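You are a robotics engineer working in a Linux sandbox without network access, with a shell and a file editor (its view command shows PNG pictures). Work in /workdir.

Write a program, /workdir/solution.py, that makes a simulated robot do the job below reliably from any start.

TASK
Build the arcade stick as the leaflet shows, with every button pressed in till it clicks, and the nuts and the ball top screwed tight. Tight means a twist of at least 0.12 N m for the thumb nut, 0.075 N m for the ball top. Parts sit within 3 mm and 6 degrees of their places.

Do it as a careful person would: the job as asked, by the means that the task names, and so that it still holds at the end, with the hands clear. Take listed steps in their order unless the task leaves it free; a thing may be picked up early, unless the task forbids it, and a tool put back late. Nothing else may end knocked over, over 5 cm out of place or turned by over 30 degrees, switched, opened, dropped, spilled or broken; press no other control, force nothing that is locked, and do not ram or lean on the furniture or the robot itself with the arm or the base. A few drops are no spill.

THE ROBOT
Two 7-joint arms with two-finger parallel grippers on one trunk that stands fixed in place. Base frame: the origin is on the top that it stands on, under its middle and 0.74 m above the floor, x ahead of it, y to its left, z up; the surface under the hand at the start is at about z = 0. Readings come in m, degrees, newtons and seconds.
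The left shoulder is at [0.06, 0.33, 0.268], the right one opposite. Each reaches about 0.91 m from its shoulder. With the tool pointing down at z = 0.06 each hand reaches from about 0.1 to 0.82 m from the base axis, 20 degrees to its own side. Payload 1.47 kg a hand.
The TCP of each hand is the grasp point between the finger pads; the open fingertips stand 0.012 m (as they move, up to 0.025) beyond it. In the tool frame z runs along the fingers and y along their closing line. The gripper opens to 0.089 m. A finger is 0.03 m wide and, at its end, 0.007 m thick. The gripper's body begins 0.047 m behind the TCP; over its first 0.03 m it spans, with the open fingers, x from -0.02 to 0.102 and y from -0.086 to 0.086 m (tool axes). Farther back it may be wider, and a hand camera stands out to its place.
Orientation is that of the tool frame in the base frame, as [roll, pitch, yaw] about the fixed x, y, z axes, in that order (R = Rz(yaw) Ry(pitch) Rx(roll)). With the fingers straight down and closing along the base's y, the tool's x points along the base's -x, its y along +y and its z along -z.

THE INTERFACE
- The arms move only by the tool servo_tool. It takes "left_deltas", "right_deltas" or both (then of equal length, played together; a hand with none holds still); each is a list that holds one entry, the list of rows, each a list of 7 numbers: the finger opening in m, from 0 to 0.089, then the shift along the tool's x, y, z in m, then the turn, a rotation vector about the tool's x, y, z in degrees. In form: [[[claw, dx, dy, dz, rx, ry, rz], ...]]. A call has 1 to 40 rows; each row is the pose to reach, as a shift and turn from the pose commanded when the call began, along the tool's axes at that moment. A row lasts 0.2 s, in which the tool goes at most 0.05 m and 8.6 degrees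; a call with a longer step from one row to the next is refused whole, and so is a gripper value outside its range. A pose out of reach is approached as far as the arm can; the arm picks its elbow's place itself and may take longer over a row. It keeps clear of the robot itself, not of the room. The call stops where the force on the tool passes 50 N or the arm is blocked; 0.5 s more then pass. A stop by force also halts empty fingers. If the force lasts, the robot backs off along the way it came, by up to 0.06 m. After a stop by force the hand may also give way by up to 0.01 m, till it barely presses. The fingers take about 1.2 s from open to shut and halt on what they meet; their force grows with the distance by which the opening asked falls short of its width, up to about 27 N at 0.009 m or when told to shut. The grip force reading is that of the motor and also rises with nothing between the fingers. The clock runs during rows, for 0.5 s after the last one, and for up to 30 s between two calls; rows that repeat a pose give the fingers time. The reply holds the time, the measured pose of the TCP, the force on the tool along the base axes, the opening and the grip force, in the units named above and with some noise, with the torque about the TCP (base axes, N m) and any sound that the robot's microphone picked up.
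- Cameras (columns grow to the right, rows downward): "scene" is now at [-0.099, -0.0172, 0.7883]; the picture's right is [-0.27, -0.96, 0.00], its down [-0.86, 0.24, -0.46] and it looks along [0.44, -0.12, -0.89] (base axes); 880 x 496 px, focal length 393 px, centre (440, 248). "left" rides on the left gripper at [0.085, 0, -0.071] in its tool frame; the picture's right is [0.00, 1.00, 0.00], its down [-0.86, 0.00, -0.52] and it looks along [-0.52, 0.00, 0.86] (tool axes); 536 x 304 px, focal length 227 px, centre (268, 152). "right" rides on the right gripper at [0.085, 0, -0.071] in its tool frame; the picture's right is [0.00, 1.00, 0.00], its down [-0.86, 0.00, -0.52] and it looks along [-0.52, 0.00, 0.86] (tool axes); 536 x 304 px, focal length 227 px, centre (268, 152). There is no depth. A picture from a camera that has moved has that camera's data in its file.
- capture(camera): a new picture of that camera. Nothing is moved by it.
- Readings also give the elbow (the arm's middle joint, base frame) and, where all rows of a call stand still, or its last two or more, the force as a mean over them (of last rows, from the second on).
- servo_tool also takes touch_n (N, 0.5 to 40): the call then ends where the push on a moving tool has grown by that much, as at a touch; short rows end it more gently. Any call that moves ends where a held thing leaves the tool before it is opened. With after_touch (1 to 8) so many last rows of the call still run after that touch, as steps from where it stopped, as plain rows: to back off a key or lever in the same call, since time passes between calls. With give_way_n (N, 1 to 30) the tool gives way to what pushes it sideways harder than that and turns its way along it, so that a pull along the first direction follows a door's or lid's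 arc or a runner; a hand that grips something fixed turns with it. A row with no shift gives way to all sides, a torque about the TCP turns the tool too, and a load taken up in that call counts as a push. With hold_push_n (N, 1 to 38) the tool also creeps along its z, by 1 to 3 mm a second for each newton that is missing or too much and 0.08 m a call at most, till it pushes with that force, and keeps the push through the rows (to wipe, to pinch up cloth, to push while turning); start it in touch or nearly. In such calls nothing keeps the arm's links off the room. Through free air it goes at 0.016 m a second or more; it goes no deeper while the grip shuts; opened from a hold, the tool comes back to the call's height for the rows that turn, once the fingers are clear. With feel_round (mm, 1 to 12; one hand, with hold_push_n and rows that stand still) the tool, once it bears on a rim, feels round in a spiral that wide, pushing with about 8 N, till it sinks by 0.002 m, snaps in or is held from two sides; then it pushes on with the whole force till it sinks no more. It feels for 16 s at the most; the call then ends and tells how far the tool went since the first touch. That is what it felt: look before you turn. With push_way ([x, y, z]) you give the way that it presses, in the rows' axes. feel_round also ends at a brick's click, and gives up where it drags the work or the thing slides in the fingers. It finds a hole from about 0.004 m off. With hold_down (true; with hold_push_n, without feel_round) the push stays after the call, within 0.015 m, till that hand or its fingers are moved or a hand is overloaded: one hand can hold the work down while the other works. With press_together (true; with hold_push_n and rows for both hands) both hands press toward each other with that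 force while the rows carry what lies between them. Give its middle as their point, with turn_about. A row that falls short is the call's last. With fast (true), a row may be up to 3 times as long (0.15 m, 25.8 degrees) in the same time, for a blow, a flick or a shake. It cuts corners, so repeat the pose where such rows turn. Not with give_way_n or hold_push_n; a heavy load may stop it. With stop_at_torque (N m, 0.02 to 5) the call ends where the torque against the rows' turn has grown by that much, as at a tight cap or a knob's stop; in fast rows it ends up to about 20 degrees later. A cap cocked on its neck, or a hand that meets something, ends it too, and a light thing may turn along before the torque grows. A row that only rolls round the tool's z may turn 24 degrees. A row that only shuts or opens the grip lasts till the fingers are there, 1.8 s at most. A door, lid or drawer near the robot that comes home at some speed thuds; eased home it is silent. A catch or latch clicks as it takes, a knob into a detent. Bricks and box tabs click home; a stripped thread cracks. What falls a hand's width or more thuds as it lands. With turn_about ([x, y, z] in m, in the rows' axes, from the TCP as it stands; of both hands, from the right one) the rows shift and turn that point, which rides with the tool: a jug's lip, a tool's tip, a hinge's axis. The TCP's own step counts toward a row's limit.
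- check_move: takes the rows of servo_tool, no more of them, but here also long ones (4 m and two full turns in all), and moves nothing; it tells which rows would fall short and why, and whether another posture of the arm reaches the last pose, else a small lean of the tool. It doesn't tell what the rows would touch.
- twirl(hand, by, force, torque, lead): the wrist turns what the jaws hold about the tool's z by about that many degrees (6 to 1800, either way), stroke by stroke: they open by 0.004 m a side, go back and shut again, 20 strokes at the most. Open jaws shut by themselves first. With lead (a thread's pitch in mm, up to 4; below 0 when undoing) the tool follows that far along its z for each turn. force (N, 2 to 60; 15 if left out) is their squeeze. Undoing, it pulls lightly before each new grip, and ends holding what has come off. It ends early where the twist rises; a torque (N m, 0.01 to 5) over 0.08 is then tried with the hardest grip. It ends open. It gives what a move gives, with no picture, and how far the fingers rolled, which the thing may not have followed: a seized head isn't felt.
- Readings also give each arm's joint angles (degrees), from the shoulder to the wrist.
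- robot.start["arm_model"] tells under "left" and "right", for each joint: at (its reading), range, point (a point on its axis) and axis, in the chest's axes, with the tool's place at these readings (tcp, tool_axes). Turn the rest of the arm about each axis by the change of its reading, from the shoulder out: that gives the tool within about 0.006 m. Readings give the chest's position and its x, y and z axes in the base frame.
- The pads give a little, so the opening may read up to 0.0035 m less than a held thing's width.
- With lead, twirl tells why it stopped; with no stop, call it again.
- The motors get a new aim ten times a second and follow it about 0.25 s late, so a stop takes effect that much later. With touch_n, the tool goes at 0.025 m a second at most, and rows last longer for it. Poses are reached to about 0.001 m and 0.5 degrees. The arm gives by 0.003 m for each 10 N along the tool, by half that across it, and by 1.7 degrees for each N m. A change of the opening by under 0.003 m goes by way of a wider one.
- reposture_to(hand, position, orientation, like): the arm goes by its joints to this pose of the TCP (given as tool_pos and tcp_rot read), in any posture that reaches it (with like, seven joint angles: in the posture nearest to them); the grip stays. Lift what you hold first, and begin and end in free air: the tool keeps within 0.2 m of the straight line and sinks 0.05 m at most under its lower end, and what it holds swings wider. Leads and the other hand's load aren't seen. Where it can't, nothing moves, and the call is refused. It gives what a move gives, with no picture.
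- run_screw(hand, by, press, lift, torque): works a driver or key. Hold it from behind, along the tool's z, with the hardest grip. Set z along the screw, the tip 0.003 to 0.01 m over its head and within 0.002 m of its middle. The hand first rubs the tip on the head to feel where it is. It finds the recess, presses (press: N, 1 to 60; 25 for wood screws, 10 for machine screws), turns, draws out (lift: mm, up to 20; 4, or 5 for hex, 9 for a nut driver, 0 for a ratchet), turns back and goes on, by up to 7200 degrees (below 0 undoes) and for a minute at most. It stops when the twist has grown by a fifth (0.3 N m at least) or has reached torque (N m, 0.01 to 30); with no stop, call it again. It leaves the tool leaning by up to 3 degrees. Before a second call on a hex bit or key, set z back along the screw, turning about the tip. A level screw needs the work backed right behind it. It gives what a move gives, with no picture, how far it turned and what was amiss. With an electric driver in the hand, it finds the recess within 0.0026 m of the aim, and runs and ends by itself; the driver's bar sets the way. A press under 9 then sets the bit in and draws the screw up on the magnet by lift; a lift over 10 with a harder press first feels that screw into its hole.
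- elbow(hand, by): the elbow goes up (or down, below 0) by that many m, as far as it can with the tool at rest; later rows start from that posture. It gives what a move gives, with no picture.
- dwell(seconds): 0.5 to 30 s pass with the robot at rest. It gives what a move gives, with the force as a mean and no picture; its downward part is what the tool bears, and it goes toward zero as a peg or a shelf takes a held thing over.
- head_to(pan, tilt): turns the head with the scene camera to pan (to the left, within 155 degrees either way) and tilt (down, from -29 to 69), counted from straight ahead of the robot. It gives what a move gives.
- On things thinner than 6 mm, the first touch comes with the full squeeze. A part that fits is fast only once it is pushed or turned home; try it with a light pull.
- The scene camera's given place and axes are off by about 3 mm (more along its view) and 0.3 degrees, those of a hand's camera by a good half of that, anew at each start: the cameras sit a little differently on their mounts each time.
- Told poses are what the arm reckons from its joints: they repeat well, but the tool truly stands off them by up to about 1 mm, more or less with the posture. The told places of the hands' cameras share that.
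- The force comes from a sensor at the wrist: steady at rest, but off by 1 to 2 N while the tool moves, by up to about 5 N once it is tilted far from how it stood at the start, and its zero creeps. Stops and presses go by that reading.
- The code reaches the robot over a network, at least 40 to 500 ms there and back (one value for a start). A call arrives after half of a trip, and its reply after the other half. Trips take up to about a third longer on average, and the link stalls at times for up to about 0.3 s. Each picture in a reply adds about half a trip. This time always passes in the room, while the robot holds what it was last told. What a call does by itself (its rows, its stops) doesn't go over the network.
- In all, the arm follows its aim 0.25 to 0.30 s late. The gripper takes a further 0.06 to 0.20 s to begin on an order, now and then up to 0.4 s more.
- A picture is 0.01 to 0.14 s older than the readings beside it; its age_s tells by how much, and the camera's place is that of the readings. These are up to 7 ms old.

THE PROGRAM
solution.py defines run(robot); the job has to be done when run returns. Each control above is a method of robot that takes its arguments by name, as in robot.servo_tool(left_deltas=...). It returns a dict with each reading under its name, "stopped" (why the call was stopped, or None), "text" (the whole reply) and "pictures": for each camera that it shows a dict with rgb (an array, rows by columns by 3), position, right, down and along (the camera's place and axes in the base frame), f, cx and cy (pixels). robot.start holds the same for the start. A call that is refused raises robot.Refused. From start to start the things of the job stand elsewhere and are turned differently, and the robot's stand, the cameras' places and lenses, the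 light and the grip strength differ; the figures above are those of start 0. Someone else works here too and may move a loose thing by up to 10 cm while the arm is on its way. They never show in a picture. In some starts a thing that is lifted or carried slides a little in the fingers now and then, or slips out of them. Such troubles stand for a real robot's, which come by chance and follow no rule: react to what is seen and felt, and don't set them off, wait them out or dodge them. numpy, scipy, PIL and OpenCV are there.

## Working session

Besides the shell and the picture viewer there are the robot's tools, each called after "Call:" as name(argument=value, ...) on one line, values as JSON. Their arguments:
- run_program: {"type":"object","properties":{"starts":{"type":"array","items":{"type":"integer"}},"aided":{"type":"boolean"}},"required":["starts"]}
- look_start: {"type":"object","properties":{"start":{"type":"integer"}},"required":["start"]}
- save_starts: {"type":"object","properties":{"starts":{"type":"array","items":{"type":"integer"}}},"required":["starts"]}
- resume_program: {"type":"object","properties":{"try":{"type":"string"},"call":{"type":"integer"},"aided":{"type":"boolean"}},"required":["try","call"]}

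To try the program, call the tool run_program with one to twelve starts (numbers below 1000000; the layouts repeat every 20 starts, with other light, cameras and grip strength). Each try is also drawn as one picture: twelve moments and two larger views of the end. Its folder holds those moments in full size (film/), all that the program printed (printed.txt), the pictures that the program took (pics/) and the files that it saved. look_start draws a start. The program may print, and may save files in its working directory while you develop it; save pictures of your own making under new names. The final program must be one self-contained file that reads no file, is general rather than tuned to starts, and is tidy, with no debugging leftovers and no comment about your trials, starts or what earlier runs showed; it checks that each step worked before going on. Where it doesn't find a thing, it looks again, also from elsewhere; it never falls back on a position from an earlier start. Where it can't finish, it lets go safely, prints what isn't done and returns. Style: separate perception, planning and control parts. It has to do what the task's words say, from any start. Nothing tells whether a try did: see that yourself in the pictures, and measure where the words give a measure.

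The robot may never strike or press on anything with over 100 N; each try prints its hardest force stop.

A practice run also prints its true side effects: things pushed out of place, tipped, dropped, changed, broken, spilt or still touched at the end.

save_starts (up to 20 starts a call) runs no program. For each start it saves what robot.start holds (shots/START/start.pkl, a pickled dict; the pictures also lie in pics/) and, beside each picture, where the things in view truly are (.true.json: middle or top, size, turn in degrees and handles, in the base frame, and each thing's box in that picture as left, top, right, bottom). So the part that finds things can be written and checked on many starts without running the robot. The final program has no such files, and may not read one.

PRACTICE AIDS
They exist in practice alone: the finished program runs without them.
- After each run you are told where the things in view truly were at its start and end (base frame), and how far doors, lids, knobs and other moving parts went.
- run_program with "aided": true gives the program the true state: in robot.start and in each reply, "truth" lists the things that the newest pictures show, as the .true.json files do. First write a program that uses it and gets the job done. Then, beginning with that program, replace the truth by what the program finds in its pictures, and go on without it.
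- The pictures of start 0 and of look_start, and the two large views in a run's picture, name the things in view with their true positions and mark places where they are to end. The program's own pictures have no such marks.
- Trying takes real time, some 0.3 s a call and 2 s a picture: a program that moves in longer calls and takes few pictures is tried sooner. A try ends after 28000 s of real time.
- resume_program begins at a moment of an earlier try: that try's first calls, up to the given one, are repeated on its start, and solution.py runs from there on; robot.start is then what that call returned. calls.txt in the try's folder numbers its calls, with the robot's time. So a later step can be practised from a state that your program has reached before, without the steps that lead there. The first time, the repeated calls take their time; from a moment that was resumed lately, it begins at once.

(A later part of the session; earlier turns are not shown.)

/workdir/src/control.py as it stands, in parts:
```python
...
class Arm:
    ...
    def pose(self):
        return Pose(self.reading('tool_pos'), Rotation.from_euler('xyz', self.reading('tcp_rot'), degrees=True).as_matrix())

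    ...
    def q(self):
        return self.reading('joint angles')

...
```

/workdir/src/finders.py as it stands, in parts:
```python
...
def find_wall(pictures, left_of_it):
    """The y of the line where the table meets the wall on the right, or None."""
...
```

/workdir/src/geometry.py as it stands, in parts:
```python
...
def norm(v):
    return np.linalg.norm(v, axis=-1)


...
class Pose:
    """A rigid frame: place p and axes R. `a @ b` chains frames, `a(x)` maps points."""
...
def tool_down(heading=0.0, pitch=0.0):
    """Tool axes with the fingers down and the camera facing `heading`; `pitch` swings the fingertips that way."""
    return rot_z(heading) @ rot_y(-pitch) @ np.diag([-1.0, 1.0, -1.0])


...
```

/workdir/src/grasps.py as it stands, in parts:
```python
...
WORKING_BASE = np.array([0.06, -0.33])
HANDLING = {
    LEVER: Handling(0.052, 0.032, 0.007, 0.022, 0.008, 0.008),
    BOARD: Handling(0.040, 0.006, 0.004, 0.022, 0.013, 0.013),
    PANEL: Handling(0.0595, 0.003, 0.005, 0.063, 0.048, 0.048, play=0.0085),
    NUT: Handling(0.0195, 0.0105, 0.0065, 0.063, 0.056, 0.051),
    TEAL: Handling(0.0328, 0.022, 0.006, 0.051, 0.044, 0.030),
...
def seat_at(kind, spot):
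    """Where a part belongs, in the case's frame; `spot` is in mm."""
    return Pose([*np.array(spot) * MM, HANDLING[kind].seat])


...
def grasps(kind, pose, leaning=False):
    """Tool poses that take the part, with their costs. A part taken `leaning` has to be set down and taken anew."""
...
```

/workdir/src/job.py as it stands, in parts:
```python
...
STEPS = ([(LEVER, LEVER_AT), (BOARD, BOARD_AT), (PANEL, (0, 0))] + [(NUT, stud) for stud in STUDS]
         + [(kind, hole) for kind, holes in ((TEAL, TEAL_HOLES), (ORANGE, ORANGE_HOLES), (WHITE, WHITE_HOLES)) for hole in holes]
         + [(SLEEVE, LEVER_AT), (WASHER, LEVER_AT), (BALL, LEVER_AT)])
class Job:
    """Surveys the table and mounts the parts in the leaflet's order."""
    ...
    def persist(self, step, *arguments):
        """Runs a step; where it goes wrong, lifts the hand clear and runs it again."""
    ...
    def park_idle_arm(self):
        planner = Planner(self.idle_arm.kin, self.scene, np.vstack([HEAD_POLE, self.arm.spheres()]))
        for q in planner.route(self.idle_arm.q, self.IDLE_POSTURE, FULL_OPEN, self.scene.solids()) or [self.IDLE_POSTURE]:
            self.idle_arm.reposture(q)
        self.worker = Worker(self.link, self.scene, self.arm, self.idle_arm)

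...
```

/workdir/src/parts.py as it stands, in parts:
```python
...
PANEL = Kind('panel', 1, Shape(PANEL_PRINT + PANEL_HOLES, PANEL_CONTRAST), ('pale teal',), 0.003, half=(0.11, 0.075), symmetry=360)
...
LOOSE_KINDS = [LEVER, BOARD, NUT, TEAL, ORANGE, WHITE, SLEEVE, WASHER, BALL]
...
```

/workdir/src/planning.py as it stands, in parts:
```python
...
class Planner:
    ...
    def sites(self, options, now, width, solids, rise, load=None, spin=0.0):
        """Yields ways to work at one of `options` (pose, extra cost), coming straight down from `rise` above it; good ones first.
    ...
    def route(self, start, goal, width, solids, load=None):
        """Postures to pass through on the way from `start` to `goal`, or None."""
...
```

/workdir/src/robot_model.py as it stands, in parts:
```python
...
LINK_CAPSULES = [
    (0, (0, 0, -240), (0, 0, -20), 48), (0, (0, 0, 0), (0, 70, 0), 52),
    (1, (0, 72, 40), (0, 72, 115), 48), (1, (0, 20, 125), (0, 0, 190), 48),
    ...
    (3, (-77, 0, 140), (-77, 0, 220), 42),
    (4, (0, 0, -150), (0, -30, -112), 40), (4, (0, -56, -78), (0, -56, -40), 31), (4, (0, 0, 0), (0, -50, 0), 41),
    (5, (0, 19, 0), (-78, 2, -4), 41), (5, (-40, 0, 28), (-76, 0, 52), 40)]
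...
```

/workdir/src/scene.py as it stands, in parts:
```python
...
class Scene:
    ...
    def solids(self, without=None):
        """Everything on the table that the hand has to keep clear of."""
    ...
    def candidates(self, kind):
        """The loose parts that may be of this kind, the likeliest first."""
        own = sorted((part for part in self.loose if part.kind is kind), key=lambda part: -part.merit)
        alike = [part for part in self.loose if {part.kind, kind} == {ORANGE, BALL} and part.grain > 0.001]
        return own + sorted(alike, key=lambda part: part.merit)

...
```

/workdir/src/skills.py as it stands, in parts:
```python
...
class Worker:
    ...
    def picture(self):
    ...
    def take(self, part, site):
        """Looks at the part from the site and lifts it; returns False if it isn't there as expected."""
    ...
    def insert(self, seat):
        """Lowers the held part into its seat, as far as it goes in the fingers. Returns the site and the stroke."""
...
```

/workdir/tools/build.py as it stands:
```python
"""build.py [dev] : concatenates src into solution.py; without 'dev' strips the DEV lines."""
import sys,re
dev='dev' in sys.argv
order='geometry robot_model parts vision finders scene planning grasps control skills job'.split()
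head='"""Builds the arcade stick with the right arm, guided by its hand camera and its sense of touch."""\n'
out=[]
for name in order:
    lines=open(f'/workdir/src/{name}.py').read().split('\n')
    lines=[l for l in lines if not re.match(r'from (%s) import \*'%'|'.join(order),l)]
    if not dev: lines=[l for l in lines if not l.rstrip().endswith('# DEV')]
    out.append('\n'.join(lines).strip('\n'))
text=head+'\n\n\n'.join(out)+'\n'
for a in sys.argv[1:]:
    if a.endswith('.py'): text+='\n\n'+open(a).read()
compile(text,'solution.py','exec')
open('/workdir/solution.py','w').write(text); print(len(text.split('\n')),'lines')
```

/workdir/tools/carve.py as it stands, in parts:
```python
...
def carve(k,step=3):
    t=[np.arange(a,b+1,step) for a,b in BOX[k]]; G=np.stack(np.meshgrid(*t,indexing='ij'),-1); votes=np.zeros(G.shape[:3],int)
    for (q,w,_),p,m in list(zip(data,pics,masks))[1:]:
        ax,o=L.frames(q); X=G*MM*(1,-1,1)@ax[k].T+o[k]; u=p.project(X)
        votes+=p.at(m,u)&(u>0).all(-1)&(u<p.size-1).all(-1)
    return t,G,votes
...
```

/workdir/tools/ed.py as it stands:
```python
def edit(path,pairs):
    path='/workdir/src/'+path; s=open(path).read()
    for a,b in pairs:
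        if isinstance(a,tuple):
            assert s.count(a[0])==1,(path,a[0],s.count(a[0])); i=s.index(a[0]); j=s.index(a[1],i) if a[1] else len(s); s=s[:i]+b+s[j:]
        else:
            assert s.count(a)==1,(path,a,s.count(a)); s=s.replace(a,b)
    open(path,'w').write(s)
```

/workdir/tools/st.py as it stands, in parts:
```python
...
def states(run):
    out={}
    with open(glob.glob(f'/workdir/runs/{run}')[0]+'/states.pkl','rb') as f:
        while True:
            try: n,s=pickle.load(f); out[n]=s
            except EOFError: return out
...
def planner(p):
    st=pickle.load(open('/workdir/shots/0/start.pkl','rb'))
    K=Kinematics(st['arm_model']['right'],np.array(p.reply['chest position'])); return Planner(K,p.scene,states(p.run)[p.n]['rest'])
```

View /workdir/view/m.png

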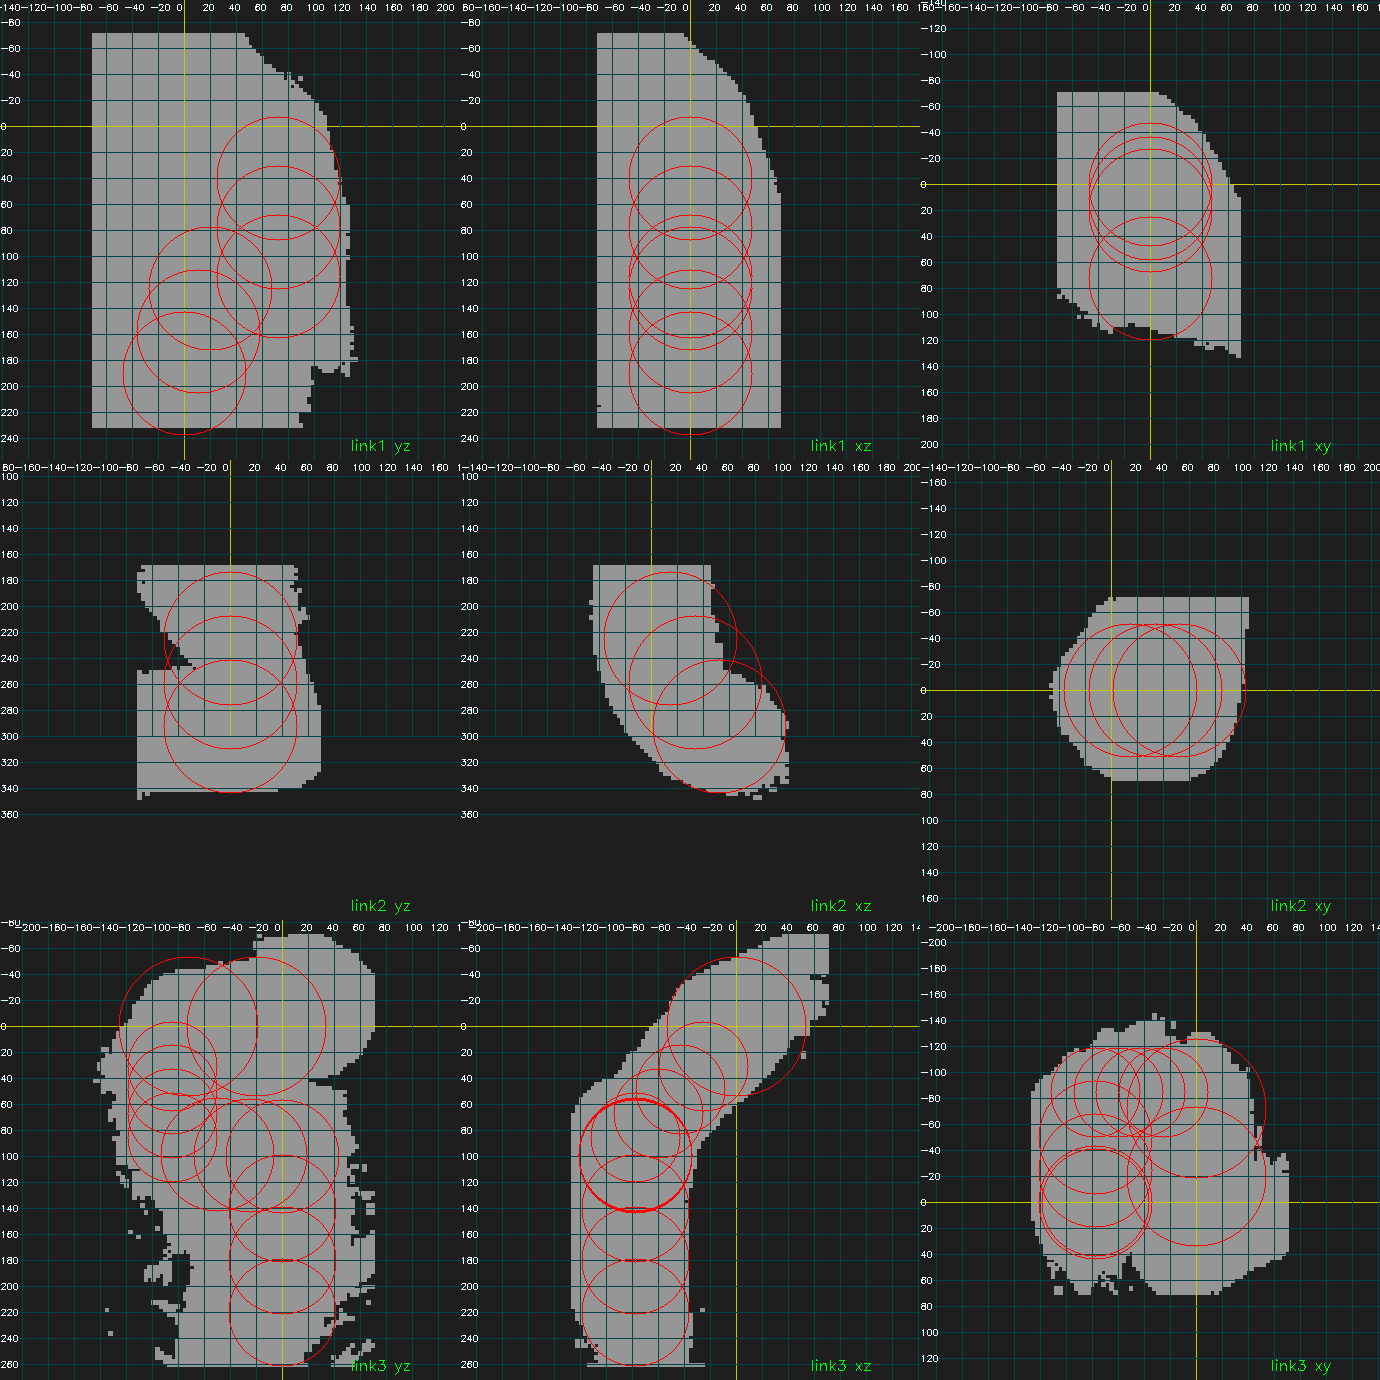

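View /workdir/view/bg.png

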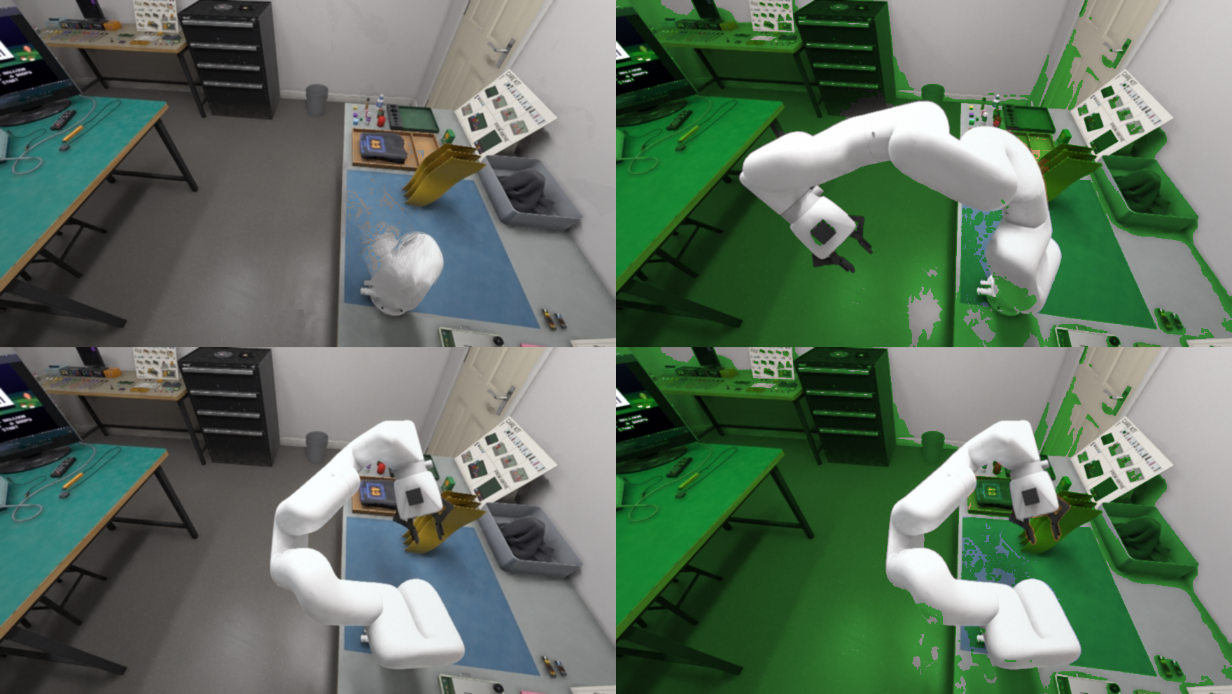

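```bash
cd /workdir; python3 - <<'E'
import sys; sys.path.insert(0,'tools')
from ed import edit
edit('robot_model.py',[(("    (0, (0, 0, -240)","    (4, (0, 0, -150)"),"""    (0, (0, 0, -240), (0, 0, -20), 48), (0, (0, -10, 0), (0, 68, 0), 52),
    (1, (0, 70, 40), (0, 70, 115), 48), (1, (0, 20, 125), (0, 0, 190), 48),
    (2, (0, 5, 235), (20, 10, 280), 47), (2, (52, 19, 293), (52, -20, 293), 52),
    (3, (0, -70, 0), (-5, -72, 8), 52), (3, (-35, -85, 40), (-80, -84, 85), 39), (3, (-80, -50, 98), (-80, 0, 100), 47),
    (3, (-79, 0, 140), (-78, 0, 180), 44),
""")])
E
cat > /tmp/sv.py <<'E'
def run(robot):
    job = Job(robot)
    job.park_idle_arm()
    job.persist(job.survey)
    job.worker.picture()
E
python3 tools/build.py dev /tmp/sv.py
```

```text
1944 lines
```

Call:
run_program(starts=[46,47,50,51,52,53,54,55,56,57,58], aided=true)

```text
start 46: the program ran to its end; ended at 66 s after 36 calls; force stops 0; side effects: none; picture: runs/027_start46/film.png
truly, at the start (base frame, m): encoder board middle [0.458, -0.38, 0.006], turned -108.0 degrees; lever unit middle [0.494, -0.285, 0.042], turned -118.0 degrees; control panel middle [0.246, -0.114, 0.014], turned -6.0 degrees; shaft sleeve middle [0.424, -0.304, 0.019], turned 137.0 degrees; dust washer middle [0.444, -0.144, 0.011], turned 86.0 degrees; thumb nut middle [0.18, -0.574, 0.008], turned 58.0 degrees; thumb nut middle [0.468, -0.634, 0.008], turned -30.0 degrees; thumb nut middle [0.493, -0.589, 0.008], turned 112.0 degrees; thumb nut middle [0.398, -0.618, 0.008], turned 158.0 degrees; orange button middle [0.358, -0.697, 0.014], turned 29.0 degrees; orange button middle [0.273, -0.595, 0.014], turned 14.0 degrees; orange button middle [0.477, -0.5, 0.014], turned -143.0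 degrees; teal button middle [0.329, -0.577, 0.014], turned 3.0 degrees; teal button middle [0.246, -0.674, 0.014], turned 60.0 degrees; teal button middle [0.139, -0.463, 0.014], turned 60.0 degrees; white button middle [0.226, -0.739, 0.014], turned 155.0 degrees
truly, at the end (base frame, m): encoder board middle [0.458, -0.38, 0.006], turned -108.0 degrees; lever unit middle [0.494, -0.285, 0.042], turned -118.0 degrees; control panel middle [0.246, -0.114, 0.014], turned -6.0 degrees; shaft sleeve middle [0.424, -0.304, 0.019], turned 137.0 degrees; dust washer middle [0.444, -0.144, 0.011], turned 86.0 degrees; orange button middle [0.358, -0.697, 0.014], turned 29.0 degrees; orange button middle [0.273, -0.595, 0.014], turned 14.0 degrees; orange button middle [0.477, -0.5, 0.014], turned -143.0 degrees; teal button middle [0.329, -0.577, 0.014], turned 3.0 degrees; teal button middle [0.139, -0.463, 0.014], turned 60.0 degrees; white button middle [0.415, -0.464, 0.014], turned 7.0 degrees; ball top middle [0.408, -0.247, 0.016], turned 41.0 degrees; panel rest middle [0.246, -0.114, 0.006], turned -6.0 degrees; sound chip middle [0.227, 0.054, 0.017], turned -90.0 degrees; system chip middle [0.263, 0.054, 0.017], turned -90.0 degrees; black thumb nut middle [0.217, 0.106, 0.052], turned -90.0 degrees

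start 47: the program ran to its end; ended at 76 s after 38 calls; force stops 0; side effects: none; picture: runs/027_start47/film.png
truly, at the start (base frame, m): encoder board middle [0.389, 0.134, 0.006], turned -122.0 degrees; lever unit middle [0.405, -0.122, 0.042], turned -62.0 degrees; control panel middle [0.196, 0.048, 0.014], turned 5.0 degrees; shaft sleeve middle [0.499, -0.232, 0.019], turned -145.0 degrees; dust washer middle [0.499, -0.086, 0.011], turned 93.0 degrees; thumb nut middle [0.409, -0.514, 0.008], turned -176.0 degrees; thumb nut middle [0.319, -0.401, 0.008], turned -86.0 degrees; thumb nut middle [0.28, -0.326, 0.008], turned -113.0 degrees; orange button middle [0.418, -0.362, 0.014], turned -88.0 degrees; orange button middle [0.09, -0.221, 0.014], turned 83.0 degrees; teal button middle [0.303, -0.457, 0.014], turned 78.0 degrees; teal button middle [0.447, -0.279, 0.014], turned 21.0 degrees; white button middle [0.037, -0.177, 0.014], turned 36.0 degrees; white button middle [0.416, -0.461, 0.014], turned 97.0 degrees; white button middle [0.15, -0.189, 0.014], turned -29.0 degrees; ball top middle [0.404, -0.222, 0.016], turned -169.0 degrees
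truly, at the end (base frame, m): encoder board middle [0.389, 0.134, 0.006], turned -122.0 degrees; lever unit middle [0.405, -0.122, 0.042], turned -62.0 degrees; control panel middle [0.196, 0.048, 0.014], turned 5.0 degrees; shaft sleeve middle [0.499, -0.232, 0.019], turned -145.0 degrees; dust washer middle [0.499, -0.086, 0.011], turned 93.0 degrees; thumb nut middle [0.409, -0.514, 0.008], turned -176.0 degrees; thumb nut middle [0.319, -0.401, 0.008], turned -86.0 degrees; thumb nut middle [0.28, -0.326, 0.008], turned -113.0 degrees; orange button middle [0.235, -0.347, 0.014], turned -1.0 degrees; orange button middle [0.418, -0.362, 0.014], turned -88.0 degrees; orange button middle [0.09, -0.221, 0.014], turned 83.0 degrees; teal button middle [0.303, -0.457, 0.014], turned 78.0 degrees; teal button middle [0.16, -0.379, 0.014], turned 172.0 degrees; teal button middle [0.447, -0.279, 0.014], turned 21.0 degrees; white button middle [0.037, -0.177, 0.014], turned 36.0 degrees; white button middle [0.416, -0.461, 0.014], turned 97.0 degrees

start 50: the program ran to its end; ended at 71 s after 37 calls; force stops 0; side effects: none; picture: runs/027_start50/film.png
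truly, at the start (base frame, m): encoder board middle [0.445, -0.415, 0.006], turned -108.0 degrees; lever unit middle [0.489, -0.321, 0.042], turned -91.0 degrees; control panel middle [0.225, -0.163, 0.014], turned -3.0 degrees; shaft sleeve middle [0.509, -0.237, 0.019], turned 3.0 degrees; dust washer middle [0.494, -0.165, 0.011], turned 99.0 degrees; thumb nut middle [0.479, -0.712, 0.008], turned -152.0 degrees; thumb nut middle [0.299, -0.666, 0.008], turned -104.0 degrees; thumb nut middle [0.392, -0.677, 0.008], turned 81.0 degrees; orange button middle [0.476, -0.612, 0.014], turned -32.0 degrees; orange button middle [0.41, -0.558, 0.014], turned 43.0 degrees; orange button middle [0.38, -0.499, 0.014], turned 166.0 degrees; teal button middle [0.057, -0.574, 0.014], turned -101.0 degrees; teal button middle [0.399, -0.75, 0.014], turned 55.0 degrees; teal button middle [0.179, -0.633, 0.014], turned -38.0 degrees; white button middle [0.157, -0.538, 0.014], turned -139.0 degrees; white button middle [0.235, -0.576, 0.014], turned 17.0 degrees
truly, at the end (base frame, m): encoder board middle [0.445, -0.415, 0.006], turned -108.0 degrees; lever unit middle [0.489, -0.321, 0.042], turned -91.0 degrees; control panel middle [0.225, -0.163, 0.014], turned -3.0 degrees; shaft sleeve middle [0.509, -0.237, 0.019], turned 3.0 degrees; dust washer middle [0.494, -0.165, 0.011], turned 99.0 degrees; thumb nut middle [0.373, -0.421, 0.008], turned 155.0 degrees; thumb nut middle [0.299, -0.666, 0.008], turned -104.0 degrees; orange button middle [0.41, -0.558, 0.014], turned 43.0 degrees; orange button middle [0.38, -0.499, 0.014], turned 166.0 degrees; teal button middle [0.179, -0.633, 0.014], turned -38.0 degrees; white button middle [0.157, -0.538, 0.014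], turned -139.0 degrees; white button middle [0.235, -0.576, 0.014], turned 17.0 degrees; white button middle [0.157, -0.687, 0.014], turned 83.0 degrees; ball top middle [0.372, -0.623, 0.016], turned -71.0 degrees; panel rest middle [0.225, -0.163, 0.006], turned -3.0 degrees; sound chip middle [0.227, 0.054, 0.017], turned -90.0 degrees

start 51: the program ran to its end; ended at 76 s after 36 calls; force stops 0; side effects: none; picture: runs/027_start51/film.png
truly, at the start (base frame, m): encoder board middle [0.453, -0.509, 0.006], turned -143.0 degrees; lever unit middle [0.4, -0.36, 0.042], turned 171.0 degrees; control panel middle [0.191, -0.126, 0.014], turned 1.0 degrees; shaft sleeve middle [0.224, -0.563, 0.019], turned 174.0 degrees; dust washer middle [0.466, -0.16, 0.011], turned 93.0 degrees; thumb nut middle [0.349, -0.203, 0.008], turned 42.0 degrees; thumb nut middle [0.332, -0.621, 0.008], turned -19.0 degrees; thumb nut middle [0.302, -0.706, 0.008], turned -99.0 degrees; thumb nut middle [0.141, -0.656, 0.008], turned -88.0 degrees; orange button middle [0.043, -0.512, 0.014], turned 10.0 degrees; orange button middle [0.391, -0.275, 0.014], turned -137.0 degrees; orange button middle [0.27, -0.551, 0.014], turned 76.0 degrees; teal button middle [0.48, -0.372, 0.014], turned -1.0 degrees; teal button middle [0.242, -0.678, 0.014], turned 121.0 degrees; teal button middle [0.145, -0.592, 0.014], turned 42.0 degrees; white button middle [0.416, -0.439, 0.014], turned -161.0 degrees
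truly, at the end (base frame, m): encoder board middle [0.453, -0.509, 0.006], turned -143.0 degrees; lever unit middle [0.4, -0.36, 0.042], turned 171.0 degrees; control panel middle [0.191, -0.126, 0.014], turned 1.0 degrees; shaft sleeve middle [0.224, -0.563, 0.019], turned 174.0 degrees; dust washer middle [0.466, -0.16, 0.011], turned 93.0 degrees; thumb nut middle [0.349, -0.203, 0.008], turned 42.0 degrees; orange button middle [0.391, -0.275, 0.014], turned -137.0 degrees; orange button middle [0.27, -0.551, 0.014], turned 76.0 degrees; teal button middle [0.48, -0.372, 0.014], turned -1.0 degrees; teal button middle [0.242, -0.678, 0.014], turned 121.0 degrees; white button middle [0.416, -0.439, 0.014], turned -161.0 degrees; panel rest middle [0.191, -0.126, 0.006], turned 1.0 degrees; sound chip middle [0.227, 0.054, 0.017], turned -90.0 degrees; system chip middle [0.263, 0.054, 0.017], turned -90.0 degrees; black thumb nut middle [0.217, 0.106, 0.052], turned -90.0 degrees; black thumb nut middle [0.313, 0.106, 0.052], turned -90.0 degrees

start 52: the program ran to its end; ended at 70 s after 38 calls; force stops 0; side effects: none; picture: runs/027_start52/film.png
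truly, at the start (base frame, m): encoder board middle [0.402, -0.185, 0.006], turned 96.0 degrees; lever unit middle [0.398, 0.014, 0.042], turned -87.0 degrees; control panel middle [0.21, 0.146, 0.014], turned -5.0 degrees; shaft sleeve middle [0.504, -0.179, 0.019], turned 38.0 degrees; dust washer middle [0.434, 0.145, 0.011], turned 118.0 degrees; thumb nut middle [0.378, -0.418, 0.008], turned -47.0 degrees; thumb nut middle [0.408, -0.082, 0.008], turned -101.0 degrees; thumb nut middle [0.227, 0.029, 0.008], turned -33.0 degrees; thumb nut middle [0.374, -0.277, 0.008], turned 98.0 degrees; orange button middle [0.469, -0.233, 0.014], turned -142.0 degrees; orange button middle [0.447, -0.323, 0.014], turned -23.0 degrees; teal button middle [0.376, -0.472, 0.014], turned -156.0 degrees; teal button middle [0.135, -0.177, 0.014], turned 104.0 degrees; white button middle [0.361, -0.359, 0.014], turned -32.0 degrees; white button middle [0.493, -0.101, 0.014], turned -87.0 degrees; ball top middle [0.484, -0.022, 0.016], turned 106.0 degrees
truly, at the end (base frame, m): encoder board middle [0.402, -0.185, 0.006], turned 96.0 degrees; lever unit middle [0.398, 0.014, 0.042], turned -87.0 degrees; control panel middle [0.21, 0.146, 0.014], turned -5.0 degrees; shaft sleeve middle [0.504, -0.179, 0.019], turned 38.0 degrees; dust washer middle [0.434, 0.145, 0.011], turned 118.0 degrees; thumb nut middle [0.378, -0.418, 0.008], turned -47.0 degrees; thumb nut middle [0.408, -0.082, 0.008], turned -101.0 degrees; thumb nut middle [0.227, 0.029, 0.008], turned -33.0 degrees; thumb nut middle [0.374, -0.277, 0.008], turned 98.0 degrees; orange button middle [0.469, -0.233, 0.014], turned -142.0 degrees; orange button middle [0.204, -0.333, 0.014], turned -75.0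 degrees; orange button middle [0.447, -0.323, 0.014], turned -23.0 degrees; teal button middle [0.376, -0.472, 0.014], turned -156.0 degrees; teal button middle [0.135, -0.177, 0.014], turned 104.0 degrees; white button middle [0.361, -0.359, 0.014], turned -32.0 degrees; white button middle [0.493, -0.101, 0.014], turned -87.0 degrees

start 53: the program ran to its end; ended at 61 s after 36 calls; force stops 0; side effects: none; picture: runs/027_start53/film.png
truly, at the start (base frame, m): encoder board middle [0.419, -0.263, 0.006], turned -8.0 degrees; lever unit middle [0.472, -0.003, 0.042], turned 159.0 degrees; control panel middle [0.274, -0.036, 0.014], turned 1.0 degrees; shaft sleeve middle [0.479, -0.252, 0.019], turned 148.0 degrees; dust washer middle [0.492, -0.088, 0.011], turned 98.0 degrees; thumb nut middle [0.335, -0.142, 0.008], turned 6.0 degrees; thumb nut middle [0.489, -0.392, 0.008], turned -126.0 degrees; thumb nut middle [0.301, -0.617, 0.008], turned 18.0 degrees; thumb nut middle [0.421, -0.335, 0.008], turned -8.0 degrees; orange button middle [0.099, -0.442, 0.014], turned 164.0 degrees; orange button middle [0.381, -0.598, 0.014], turned -8.0 degrees; orange button middle [0.399, -0.519, 0.014], turned -13.0 degrees; teal button middle [0.503, -0.518, 0.014], turned 59.0 degrees; teal button middle [0.106, -0.506, 0.014], turned 119.0 degrees; teal button middle [0.221, -0.459, 0.014], turned 172.0 degrees; white button middle [0.232, -0.582, 0.014], turned -110.0 degrees
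truly, at the end (base frame, m): encoder board middle [0.419, -0.263, 0.006], turned -8.0 degrees; lever unit middle [0.472, -0.003, 0.042], turned 159.0 degrees; control panel middle [0.274, -0.036, 0.014], turned 1.0 degrees; shaft sleeve middle [0.479, -0.252, 0.019], turned 148.0 degrees; dust washer middle [0.492, -0.088, 0.011], turned 98.0 degrees; thumb nut middle [0.335, -0.142, 0.008], turned 6.0 degrees; thumb nut middle [0.489, -0.392, 0.008], turned -126.0 degrees; thumb nut middle [0.301, -0.617, 0.008], turned 18.0 degrees; thumb nut middle [0.421, -0.335, 0.008], turned -8.0 degrees; orange button middle [0.381, -0.598, 0.014], turned -8.0 degrees; orange button middle [0.399, -0.519, 0.014], turned -13.0 degrees; teal button middle [0.503, -0.518, 0.014], turned 59.0 degrees; teal button middle [0.221, -0.459, 0.014], turned 172.0 degrees; white button middle [0.232, -0.582, 0.014], turned -110.0 degrees; white button middle [0.28, -0.446, 0.014], turned 32.0 degrees; white button middle [0.371, -0.437, 0.014], turned 1.0 degrees

start 54: the program ran to its end; ended at 78 s after 39 calls; force stops 0; side effects: none; picture: runs/027_start54/film.png
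truly, at the start (base frame, m): encoder board middle [0.413, -0.067, 0.006], turned 71.0 degrees; lever unit middle [0.405, 0.028, 0.042], turned -70.0 degrees; control panel middle [0.247, 0.196, 0.014], turned 0.0 degrees; shaft sleeve middle [0.299, 0.078, 0.019], turned 169.0 degrees; dust washer middle [0.496, 0.118, 0.011], turned 99.0 degrees; thumb nut middle [0.285, -0.278, 0.008], turned 75.0 degrees; thumb nut middle [0.218, -0.435, 0.008], turned 92.0 degrees; thumb nut middle [0.271, -0.39, 0.008], turned -69.0 degrees; thumb nut middle [0.257, -0.222, 0.008], turned 45.0 degrees; orange button middle [0.511, -0.375, 0.014], turned 10.0 degrees; orange button middle [0.474, -0.207, 0.014], turned -105.0 degrees; teal button middle [0.373, -0.415, 0.014], turned 14.0 degrees; teal button middle [0.269, -0.324, 0.014], turned 8.0 degrees; white button middle [0.425, -0.314, 0.014], turned 88.0 degrees; white button middle [0.478, -0.319, 0.014], turned -103.0 degrees; ball top middle [0.399, -0.171, 0.016], turned 152.0 degrees
truly, at the end (base frame, m): encoder board middle [0.413, -0.067, 0.006], turned 71.0 degrees; lever unit middle [0.405, 0.028, 0.042], turned -70.0 degrees; control panel middle [0.247, 0.196, 0.014], turned 0.0 degrees; shaft sleeve middle [0.299, 0.078, 0.019], turned 169.0 degrees; dust washer middle [0.496, 0.118, 0.011], turned 99.0 degrees; thumb nut middle [0.257, -0.222, 0.008], turned 45.0 degrees; orange button middle [0.042, -0.142, 0.014], turned 134.0 degrees; orange button middle [0.511, -0.375, 0.014], turned 10.0 degrees; orange button middle [0.474, -0.207, 0.014], turned -105.0 degrees; teal button middle [0.153, -0.121, 0.014], turned 170.0 degrees; white button middle [0.425, -0.314, 0.014], turned 88.0 degrees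; white button middle [0.478, -0.319, 0.014], turned -103.0 degrees; white button middle [0.097, -0.111, 0.014], turned -168.0 degrees; panel rest middle [0.247, 0.196, 0.006], turned 0.0 degrees; system chip middle [0.263, 0.354, 0.017], turned -90.0 degrees; sound chip middle [0.227, 0.354, 0.017], turned -90.0 degrees

start 55: the program ran to its end; ended at 67 s after 36 calls; force stops 0; side effects: none; picture: runs/027_start55/film.png
truly, at the start (base frame, m): encoder board middle [0.419, -0.258, 0.006], turned 86.0 degrees; lever unit middle [0.474, -0.413, 0.042], turned -40.0 degrees; control panel middle [0.198, -0.164, 0.014], turned -6.0 degrees; shaft sleeve middle [0.155, -0.317, 0.019], turned 142.0 degrees; dust washer middle [0.365, -0.075, 0.011], turned 53.0 degrees; thumb nut middle [0.374, -0.346, 0.008], turned 63.0 degrees; thumb nut middle [0.432, -0.588, 0.008], turned -107.0 degrees; thumb nut middle [0.422, -0.637, 0.008], turned -21.0 degrees; thumb nut middle [0.496, -0.691, 0.008], turned -57.0 degrees; orange button middle [0.311, -0.588, 0.014], turned 167.0 degrees; orange button middle [0.396, -0.522, 0.014], turned 117.0 degrees; orange button middle [0.223, -0.728, 0.014], turned 57.0 degrees; teal button middle [0.329, -0.68, 0.014], turned 4.0 degrees; teal button middle [0.446, -0.75, 0.014], turned 39.0 degrees; teal button middle [0.485, -0.613, 0.014], turned 0.0 degrees; white button middle [0.023, -0.486, 0.014], turned 27.0 degrees
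truly, at the end (base frame, m): encoder board middle [0.419, -0.258, 0.006], turned 86.0 degrees; lever unit middle [0.474, -0.413, 0.042], turned -40.0 degrees; control panel middle [0.198, -0.164, 0.014], turned -6.0 degrees; shaft sleeve middle [0.155, -0.317, 0.019], turned 142.0 degrees; dust washer middle [0.365, -0.075, 0.011], turned 53.0 degrees; thumb nut middle [0.374, -0.346, 0.008], turned 63.0 degrees; orange button middle [0.311, -0.588, 0.014], turned 167.0 degrees; orange button middle [0.396, -0.522, 0.014], turned 117.0 degrees; white button middle [0.383, -0.443, 0.014], turned -25.0 degrees; ball top middle [0.444, -0.332, 0.016], turned -99.0 degrees; panel rest middle [0.198, -0.164, 0.006], turned -6.0 degrees; sound chip middle [0.227, 0.054, 0.017], turned -90.0 degrees; system chip middle [0.263, 0.054, 0.017], turned -90.0 degrees; washer stand middle [0.365, -0.075, 0.008], turned 53.0 degrees; black thumb nut middle [0.217, 0.106, 0.052], turned -90.0 degrees; black thumb nut middle [0.313, 0.106, 0.052], turned -90.0 degrees

start 56: the program ran to its end; ended at 72 s after 36 calls; force stops 0; side effects: none; picture: runs/027_start56/film.png
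truly, at the start (base frame, m): encoder board middle [0.417, -0.174, 0.006], turned -91.0 degrees; lever unit middle [0.492, -0.154, 0.042], turned -2.0 degrees; control panel middle [0.253, -0.026, 0.014], turned -14.0 degrees; shaft sleeve middle [0.201, -0.453, 0.019], turned -121.0 degrees; dust washer middle [0.444, -0.031, 0.011], turned 121.0 degrees; thumb nut middle [0.408, -0.434, 0.008], turned 15.0 degrees; thumb nut middle [0.426, -0.337, 0.008], turned 112.0 degrees; thumb nut middle [0.4, -0.259, 0.008], turned 109.0 degrees; thumb nut middle [0.314, -0.471, 0.008], turned -78.0 degrees; orange button middle [0.38, -0.532, 0.014], turned -171.0 degrees; orange button middle [0.14, -0.175, 0.014], turned -88.0 degrees; orange button middle [0.242, -0.622, 0.014], turned -141.0 degrees; teal button middle [0.328, -0.662, 0.014], turned 23.0 degrees; teal button middle [0.432, -0.629, 0.014], turned -94.0 degrees; teal button middle [0.473, -0.572, 0.014], turned -86.0 degrees; white button middle [0.158, -0.514, 0.014], turned -27.0 degrees
truly, at the end (base frame, m): encoder board middle [0.417, -0.174, 0.006], turned -91.0 degrees; lever unit middle [0.492, -0.154, 0.042], turned -2.0 degrees; control panel middle [0.253, -0.026, 0.014], turned -14.0 degrees; dust washer middle [0.444, -0.031, 0.011], turned 121.0 degrees; thumb nut middle [0.408, -0.434, 0.008], turned 15.0 degrees; thumb nut middle [0.426, -0.337, 0.008], turned 112.0 degrees; thumb nut middle [0.4, -0.259, 0.008], turned 109.0 degrees; thumb nut middle [0.314, -0.471, 0.008], turned -78.0 degrees; orange button middle [0.38, -0.532, 0.014], turned -171.0 degrees; orange button middle [0.14, -0.175, 0.014], turned -88.0 degrees; orange button middle [0.242, -0.622, 0.014], turned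 -141.0 degrees; teal button middle [0.328, -0.662, 0.014], turned 23.0 degrees; teal button middle [0.432, -0.629, 0.014], turned -94.0 degrees; white button middle [0.428, -0.387, 0.014], turned 86.0 degrees; ball top middle [0.35, -0.585, 0.016], turned -2.0 degrees; panel rest middle [0.253, -0.026, 0.006], turned -14.0 degrees

start 57: the program ran to its end; ended at 70 s after 38 calls; force stops 0; side effects: none; picture: runs/027_start57/film.png
truly, at the start (base frame, m): encoder board middle [0.5, -0.068, 0.006], turned -98.0 degrees; lever unit middle [0.421, -0.123, 0.042], turned -87.0 degrees; control panel middle [0.2, 0.097, 0.014], turned -7.0 degrees; shaft sleeve middle [0.494, -0.279, 0.019], turned -22.0 degrees; dust washer middle [0.372, 0.058, 0.011], turned 122.0 degrees; thumb nut middle [0.395, 0.142, 0.008], turned -140.0 degrees; thumb nut middle [0.499, -0.21, 0.008], turned 125.0 degrees; thumb nut middle [0.357, -0.393, 0.008], turned 99.0 degrees; thumb nut middle [0.413, -0.431, 0.008], turned -43.0 degrees; orange button middle [0.094, -0.178, 0.014], turned -153.0 degrees; orange button middle [0.426, -0.351, 0.014], turned 106.0 degrees; orange button middle [0.188, -0.353, 0.014], turned 141.0 degrees; teal button middle [0.491, -0.4, 0.014], turned 31.0 degrees; teal button middle [0.331, -0.532, 0.014], turned -96.0 degrees; white button middle [0.385, -0.229, 0.014], turned 70.0 degrees; ball top middle [0.435, -0.258, 0.016], turned 86.0 degrees
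truly, at the end (base frame, m): encoder board middle [0.5, -0.068, 0.006], turned -98.0 degrees; lever unit middle [0.421, -0.123, 0.042], turned -87.0 degrees; control panel middle [0.2, 0.097, 0.014], turned -7.0 degrees; shaft sleeve middle [0.494, -0.279, 0.019], turned -22.0 degrees; dust washer middle [0.372, 0.058, 0.011], turned 122.0 degrees; thumb nut middle [0.395, 0.142, 0.008], turned -140.0 degrees; thumb nut middle [0.499, -0.21, 0.008], turned 125.0 degrees; thumb nut middle [0.357, -0.393, 0.008], turned 99.0 degrees; thumb nut middle [0.413, -0.431, 0.008], turned -43.0 degrees; orange button middle [0.094, -0.178, 0.014], turned -153.0 degrees; orange button middle [0.426, -0.351, 0.014], turned 106.0 degrees; orange button middle [0.188, -0.353, 0.014], turned 141.0 degrees; teal button middle [0.491, -0.4, 0.014], turned 31.0 degrees; teal button middle [0.311, -0.444, 0.014], turned 28.0 degrees; teal button middle [0.331, -0.532, 0.014], turned -96.0 degrees; white button middle [0.248, -0.389, 0.014], turned 126.0 degrees

start 58: the program ran to its end; ended at 64 s after 36 calls; force stops 0; side effects: none; picture: runs/027_start58/film.png
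truly, at the start (base frame, m): encoder board middle [0.419, -0.245, 0.006], turned 76.0 degrees; lever unit middle [0.443, -0.155, 0.042], turned -72.0 degrees; control panel middle [0.232, -0.064, 0.014], turned 5.0 degrees; shaft sleeve middle [0.321, -0.525, 0.019], turned 0.0 degrees; dust washer middle [0.442, -0.027, 0.011], turned 63.0 degrees; thumb nut middle [0.131, -0.189, 0.008], turned 8.0 degrees; thumb nut middle [0.417, -0.424, 0.008], turned 67.0 degrees; thumb nut middle [0.491, -0.356, 0.008], turned 144.0 degrees; thumb nut middle [0.106, -0.516, 0.008], turned 171.0 degrees; orange button middle [0.391, -0.352, 0.014], turned 153.0 degrees; orange button middle [0.187, -0.569, 0.014], turned 142.0 degrees; orange button middle [0.402, -0.575, 0.014], turned 9.0 degrees; teal button middle [0.04, -0.639, 0.014], turned 159.0 degrees; teal button middle [0.22, -0.455, 0.014], turned 179.0 degrees; teal button middle [0.25, -0.529, 0.014], turned 159.0 degrees; white button middle [0.365, -0.473, 0.014], turned -147.0 degrees
truly, at the end (base frame, m): encoder board middle [0.419, -0.245, 0.006], turned 76.0 degrees; lever unit middle [0.443, -0.155, 0.042], turned -72.0 degrees; control panel middle [0.232, -0.064, 0.014], turned 5.0 degrees; shaft sleeve middle [0.321, -0.525, 0.019], turned 0.0 degrees; dust washer middle [0.442, -0.027, 0.011], turned 63.0 degrees; thumb nut middle [0.131, -0.189, 0.008], turned 8.0 degrees; thumb nut middle [0.417, -0.424, 0.008], turned 67.0 degrees; thumb nut middle [0.491, -0.356, 0.008], turned 144.0 degrees; orange button middle [0.391, -0.352, 0.014], turned 153.0 degrees; teal button middle [0.04, -0.639, 0.014], turned 159.0 degrees; teal button middle [0.22, -0.455, 0.014], turned 179.0 degrees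; teal button middle [0.25, -0.529, 0.014], turned 159.0 degrees; white button middle [0.365, -0.473, 0.014], turned -147.0 degrees; white button middle [0.255, -0.629, 0.014], turned 54.0 degrees; ball top middle [0.424, -0.489, 0.016], turned -98.0 degrees; panel rest middle [0.232, -0.064, 0.006], turned 5.0 degrees
```

```bash
cd /workdir; python3 tools/build.py dev
grep -E "TROUBLE|posture off|refused" runs/027*/log.txt | cut -c1-150; cat > tools/lay.py <<'E'
import sys; sys.path.insert(0,'/workdir/tools')
from st import *
RUNS={int(r[-2:])%20:r for r in [os.path.basename(x) for x in sorted(glob.glob('/workdir/runs/02[237]_start*')+glob.glob('/workdir/runs/028_start*'))]}
def after_survey(run):
    S=states(run); return next(n for n in sorted(S) if len(S[n]['loose'])>8)
if __name__=='__main__':
    for l,r in sorted(RUNS.items()):
        s=states(r)[after_survey(r)]; names=[a[0] for a in s['loose']]
        off={k.name:names.count(k.name)-k.count for k in LOOSE_KINDS if names.count(k.name)!=k.count}
        near=[(a[0][:6],*(a[1][:2]*1000).round().astype(int).tolist(),int(1000*norm(a[1][:2]-WORKING_BASE))) for a in s['loose'] if norm(a[1][:2]-WORKING_BASE)<.14]
        print(l,round(s['room'][0],3),round(s['case'][0][1]-s['room'][0],3),[round(x[2],3) for x in s['room'][1]],off,near)
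E
python3 tools/lay.py
```

```text
1937 lines
runs/027_start47/log.txt:   posture off [ 58.   2.  10. 130.  -1.  48. -51.] [ 82.   1. -14. 130.   0.  48. -52.]
0 -0.496 0.416 [np.float64(0.528), np.float64(0.54)] {} [('teal b', 116, -216, 126)]
1 -0.599 0.418 [np.float64(0.513), np.float64(0.535)] {} [('white ', 104, -425, 104)]
2 -0.792 0.412 [np.float64(0.533), np.float64(0.538)] {'dust washer': -1} [('white ', 153, -272, 109)]
3 -0.792 0.412 [np.float64(0.53), np.float64(0.53)] {} []
4 -0.698 0.418 [np.float64(0.538), np.float64(0.54)] {'thumb nut': -1} []
5 -0.7 0.419 [np.float64(0.533), np.float64(0.535)] {'encoder board': -1, 'shaft sleeve': 1} []
6 -0.792 0.413 [np.float64(0.533), np.float64(0.533)] {} []
7 -0.597 0.416 [np.float64(0.535), np.float64(0.535)] {'encoder board': -1} [('teal b', 161, -379, 111), ('orange', 90, -222, 112)]
8 -0.602 0.421 [np.float64(0.538), np.float64(0.545)] {} []
10 -0.792 0.413 [np.float64(0.53), np.float64(0.538)] {} []
11 -0.805 0.423 [np.float64(0.53), np.float64(0.535)] {} []
12 -0.545 0.414 [np.float64(0.533), np.float64(0.535)] {'shaft sleeve': 1} []
13 -0.695 0.414 [np.float64(0.533), np.float64(0.535)] {'lever unit': -1} [('orange', 98, -442, 118)]
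14 -0.495 0.415 [np.float64(0.535), np.float64(0.543)] {} []
15 -0.794 0.416 [np.float64(0.538), np.float64(0.54)] {'dust washer': -1} [('shaft ', 154, -316, 95)]
16 -0.7 0.421 [np.float64(0.533), np.float64(0.535)] {'shaft sleeve': 1} []
17 -0.598 0.418 [np.float64(0.538), np.float64(0.54)] {'shaft sleeve': 2, 'dust washer': -1} [('orange', 188, -353, 129)]
18 -0.698 0.418 [np.float64(0.525), np.float64(0.533)] {} []
19 -0.497 0.417 [np.float64(0.533), np.float64(0.538)] {} [('teal b', 83, -412, 85), ('orange', 195, -337, 135), ('white ', 139, -285, 91)]
```

```bash
cd /workdir; cat > tools/reach.py <<'E'
import sys; sys.path.insert(0,'/workdir/tools')
from lay import *
def best(P,options,q0,width,solids,rise,load=None,spin=0):
    for site in itertools.islice(P.sites(options,q0,width,solids,rise,load,spin),8):
        if P.route(q0,site.q,width,P.scene.solids(),load) is not None: return site
def layout(l,limit=5.0):
    run=RUNS[l]; p=get(run,after_survey(run)); P=planner(p); sc=p.scene; sc.room.wall_y=round(sc.case.p[1],2)-0.412
    q0=next(P.sites([(Pose(sc.case.p+(0.02,0.03,.17),tool_down(h)),0) for h in (150,180,210)],None,.04,[],0)).q
    out=[]
    for kind,spot in STEPS:
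        own=[x for x in sc.candidates(kind) if x.kind is kind]
        if own:
            part=own[0]; h=HANDLING[kind]; w=h.width+h.play
            a=best(P,grasps(kind,part.pose,False),q0,w,sc.solids(part),.095)
            if a is None or a.cost>limit:
                b=best(P,grasps(kind,part.pose,True),q0,w,sc.solids(part),.095) if kind is not PANEL else None
                out.append(f"{kind.name[:6]}{(part.pose.p[:2]*1000).round().astype(int).tolist()} {a and round(a.cost,1)}{'f' if a and a.q[5]<15 else ''}/{b and round(b.cost,1)}{'f' if b and b.q[5]<15 else ''}")
            sc.take(part)
        sc.mounted.append((kind,seat_at(kind,spot)))
    print(l,'; '.join(out),flush=True)
if __name__=='__main__':
    for l in eval(sys.argv[1]): 
        if l in RUNS: layout(l)
E
export OMP_NUM_THREADS=1 OPENBLAS_NUM_THREADS=1; time (python3 tools/reach.py 'range(0,20,2)' > /tmp/r0.txt & python3 tools/reach.py 'range(1,20,2)' > /tmp/r1.txt; wait); sort -n /tmp/r0.txt /tmp/r1.txt
cat > /tmp/a.py <<'E'
import sys; sys.path.insert(0,'/workdir/tools')
from lay import *
for l,r in sorted(RUNS.items()):
    S=states(r); ns=[n for n in sorted(S) if S[n]['case'] is None]; P=[get(r,n) for n in ns]; w=round(S[after_survey(r)]['case'][0][1],2)-.41
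    print(l,round(w,2),[None if (x:=find_wall([p],-.42)) is None else round((x-w)*1000) for p in P],round((find_wall(P,-.42)-w)*1000))
E
python3 /tmp/a.py
```

```text
0 encode[476, 233] None/5.4; thumb [72, -152] 15.3f/8.4; teal b[218, -305] 10.0f/2.6; teal b[116, -216] 15.8f/5.3; orange[282, -450] None/5.7
1 thumb [124, -189] 10.1f/2.3; teal b[176, -433] 11.4f/2.7; teal b[324, -525] None/3.3; orange[450, -522] 9.1/2.8; orange[148, -542] None/8.6; white [104, -425] None/4.5; white [224, -345] 10.0f/2.0
2 thumb [407, -724] 10.3/3.5; orange[200, -723] 9.1/3.7; orange[321, -721] 7.6/3.3; white [138, -483] 9.9f/2.7; white [153, -272] None/8.4
3 thumb [17, -507] 10.0f/2.9; teal b[211, -750] None/7.8; orange[99, -469] 10.0f/3.1; white [447, -720] 6.7/3.6
4 encode[400, 24] None/3.1; orange[343, -646] None/5.2
5 teal b[161, -473] 10.0f/2.5; orange[287, -657] None/10.2
6 teal b[140, -463] 9.9f/2.4; white [227, -739] None/4.6
7 thumb [169, -524] 11.8/4.6; thumb [409, -515] 5.6/3.1; teal b[161, -379] None/3.5; orange[90, -222] 21.7f/3.3; orange[235, -347] 10.0f/2.3; white [150, -189] 10.2f/4.0; white [37, -178] 12.3f/3.2
8 thumb [98, -168] 12.2f/2.0; thumb [232, -534] None/4.3; orange[67, -517] None/9.8; white [178, -420] 10.1f/2.9; white [307, -552] None/9.6
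10 teal b[398, -750] None/8.4
11 orange[42, -514] 10.0f/2.8
12 panel[211, 146] 5.7/None; teal b[137, -177] 10.2f/3.4; teal b[378, -472] 10.4/3.9; teal b[218, -488] None/5.2; orange[206, -333] 9.9f/3.3; white [140, -491] None/9.5
13 teal b[106, -506] 9.9f/2.9; orange[98, -442] 16.7f/3.4
14 panel[247, 196] 6.6/None; thumb [217, -436] None/7.0; teal b[268, -325] 10.1f/2.9; teal b[371, -416] 7.0/5.2; teal b[152, -121] 9.9f/5.6; orange[41, -142] 12.2f/6.8; white [96, -111] 10.7f/5.7
15 teal b[446, -747] None/4.9; orange[223, -727] None/3.4; white [24, -485] 9.9f/3.1; shaft [154, -316] None/5.4
16 teal b[430, -628] None/3.2; teal b[327, -661] None/13.0; orange[140, -175] 10.2f/2.2; orange[242, -621] 8.6/3.4; white [58, -634] None/5.3; shaft [199, -453] 10.0f/2.3
17 panel[200, 97] 5.0/None; teal b[331, -533] None/3.7; orange[94, -178] 10.6f/2.1; orange[188, -353] 12.4f/3.3; white [247, -390] 10.0f/2.1
18 thumb [133, -187] 10.3f/2.3; thumb [106, -517] 9.3/2.8; teal b[221, -454] 5.1/2.2; teal b[40, -639] None/7.0; white [428, -630] None/3.2; white [256, -629] None/4.2
19 thumb [416, -446] None/6.6; teal b[267, -425] None/3.7; teal b[83, -412] None/None; orange[195, -337] 11.1f/3.7; orange[102, -69] None/8.0; orange[19, -167] 13.7f/5.2; white [139, -285] None/7.0; ball t[240, -241] 10.0f/2.4
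0 -0.49 [-4, None, None, -5, -4, None, None] -5
1 -0.59 [-9, None, None, -6, -5, None, None] -7
2 -0.79 [-5, None, None, -6, -7, None, None] -7
3 -0.79 [-7, None, None, -6, -7, None, None] -7
4 -0.69 [-5, None, None, -4, -4, None, None] -5
5 -0.69 [-8, None, None, -6, -7, None, None] -7
6 -0.79 [-5, None, None, -4, -4, None, None] -4
7 -0.59 [-9, None, None, -6, -5, None, None] -7
8 -0.59 [-9, None, None, -6, -6, None, None] -7
10 -0.79 [-2, None, None, -4, -4, None, None] -4
11 -0.79 [-10, None, None, -6, -7, None, None] -9
12 -0.54 [-7, None, None, -7, -7, None, None] -7
13 -0.69 [-12, None, None, -6, -7, None, None] -7
14 -0.49 [-5, None, None, -5, -4, None, None] -5
15 -0.79 [-2, None, None, -4, -4, None, None] -4
16 -0.69 [-8, None, None, -4, -4, None, None] -5
17 -0.59 [-7, None, None, -6, -4, None, None] -7
18 -0.69 [-8, None, None, -4, -4, None, None] -5
19 -0.49 [-4, None, None, -4, -5, None, None] -5
real	1m43.818s
user	3m6.336s
sys	0m15.065s
```

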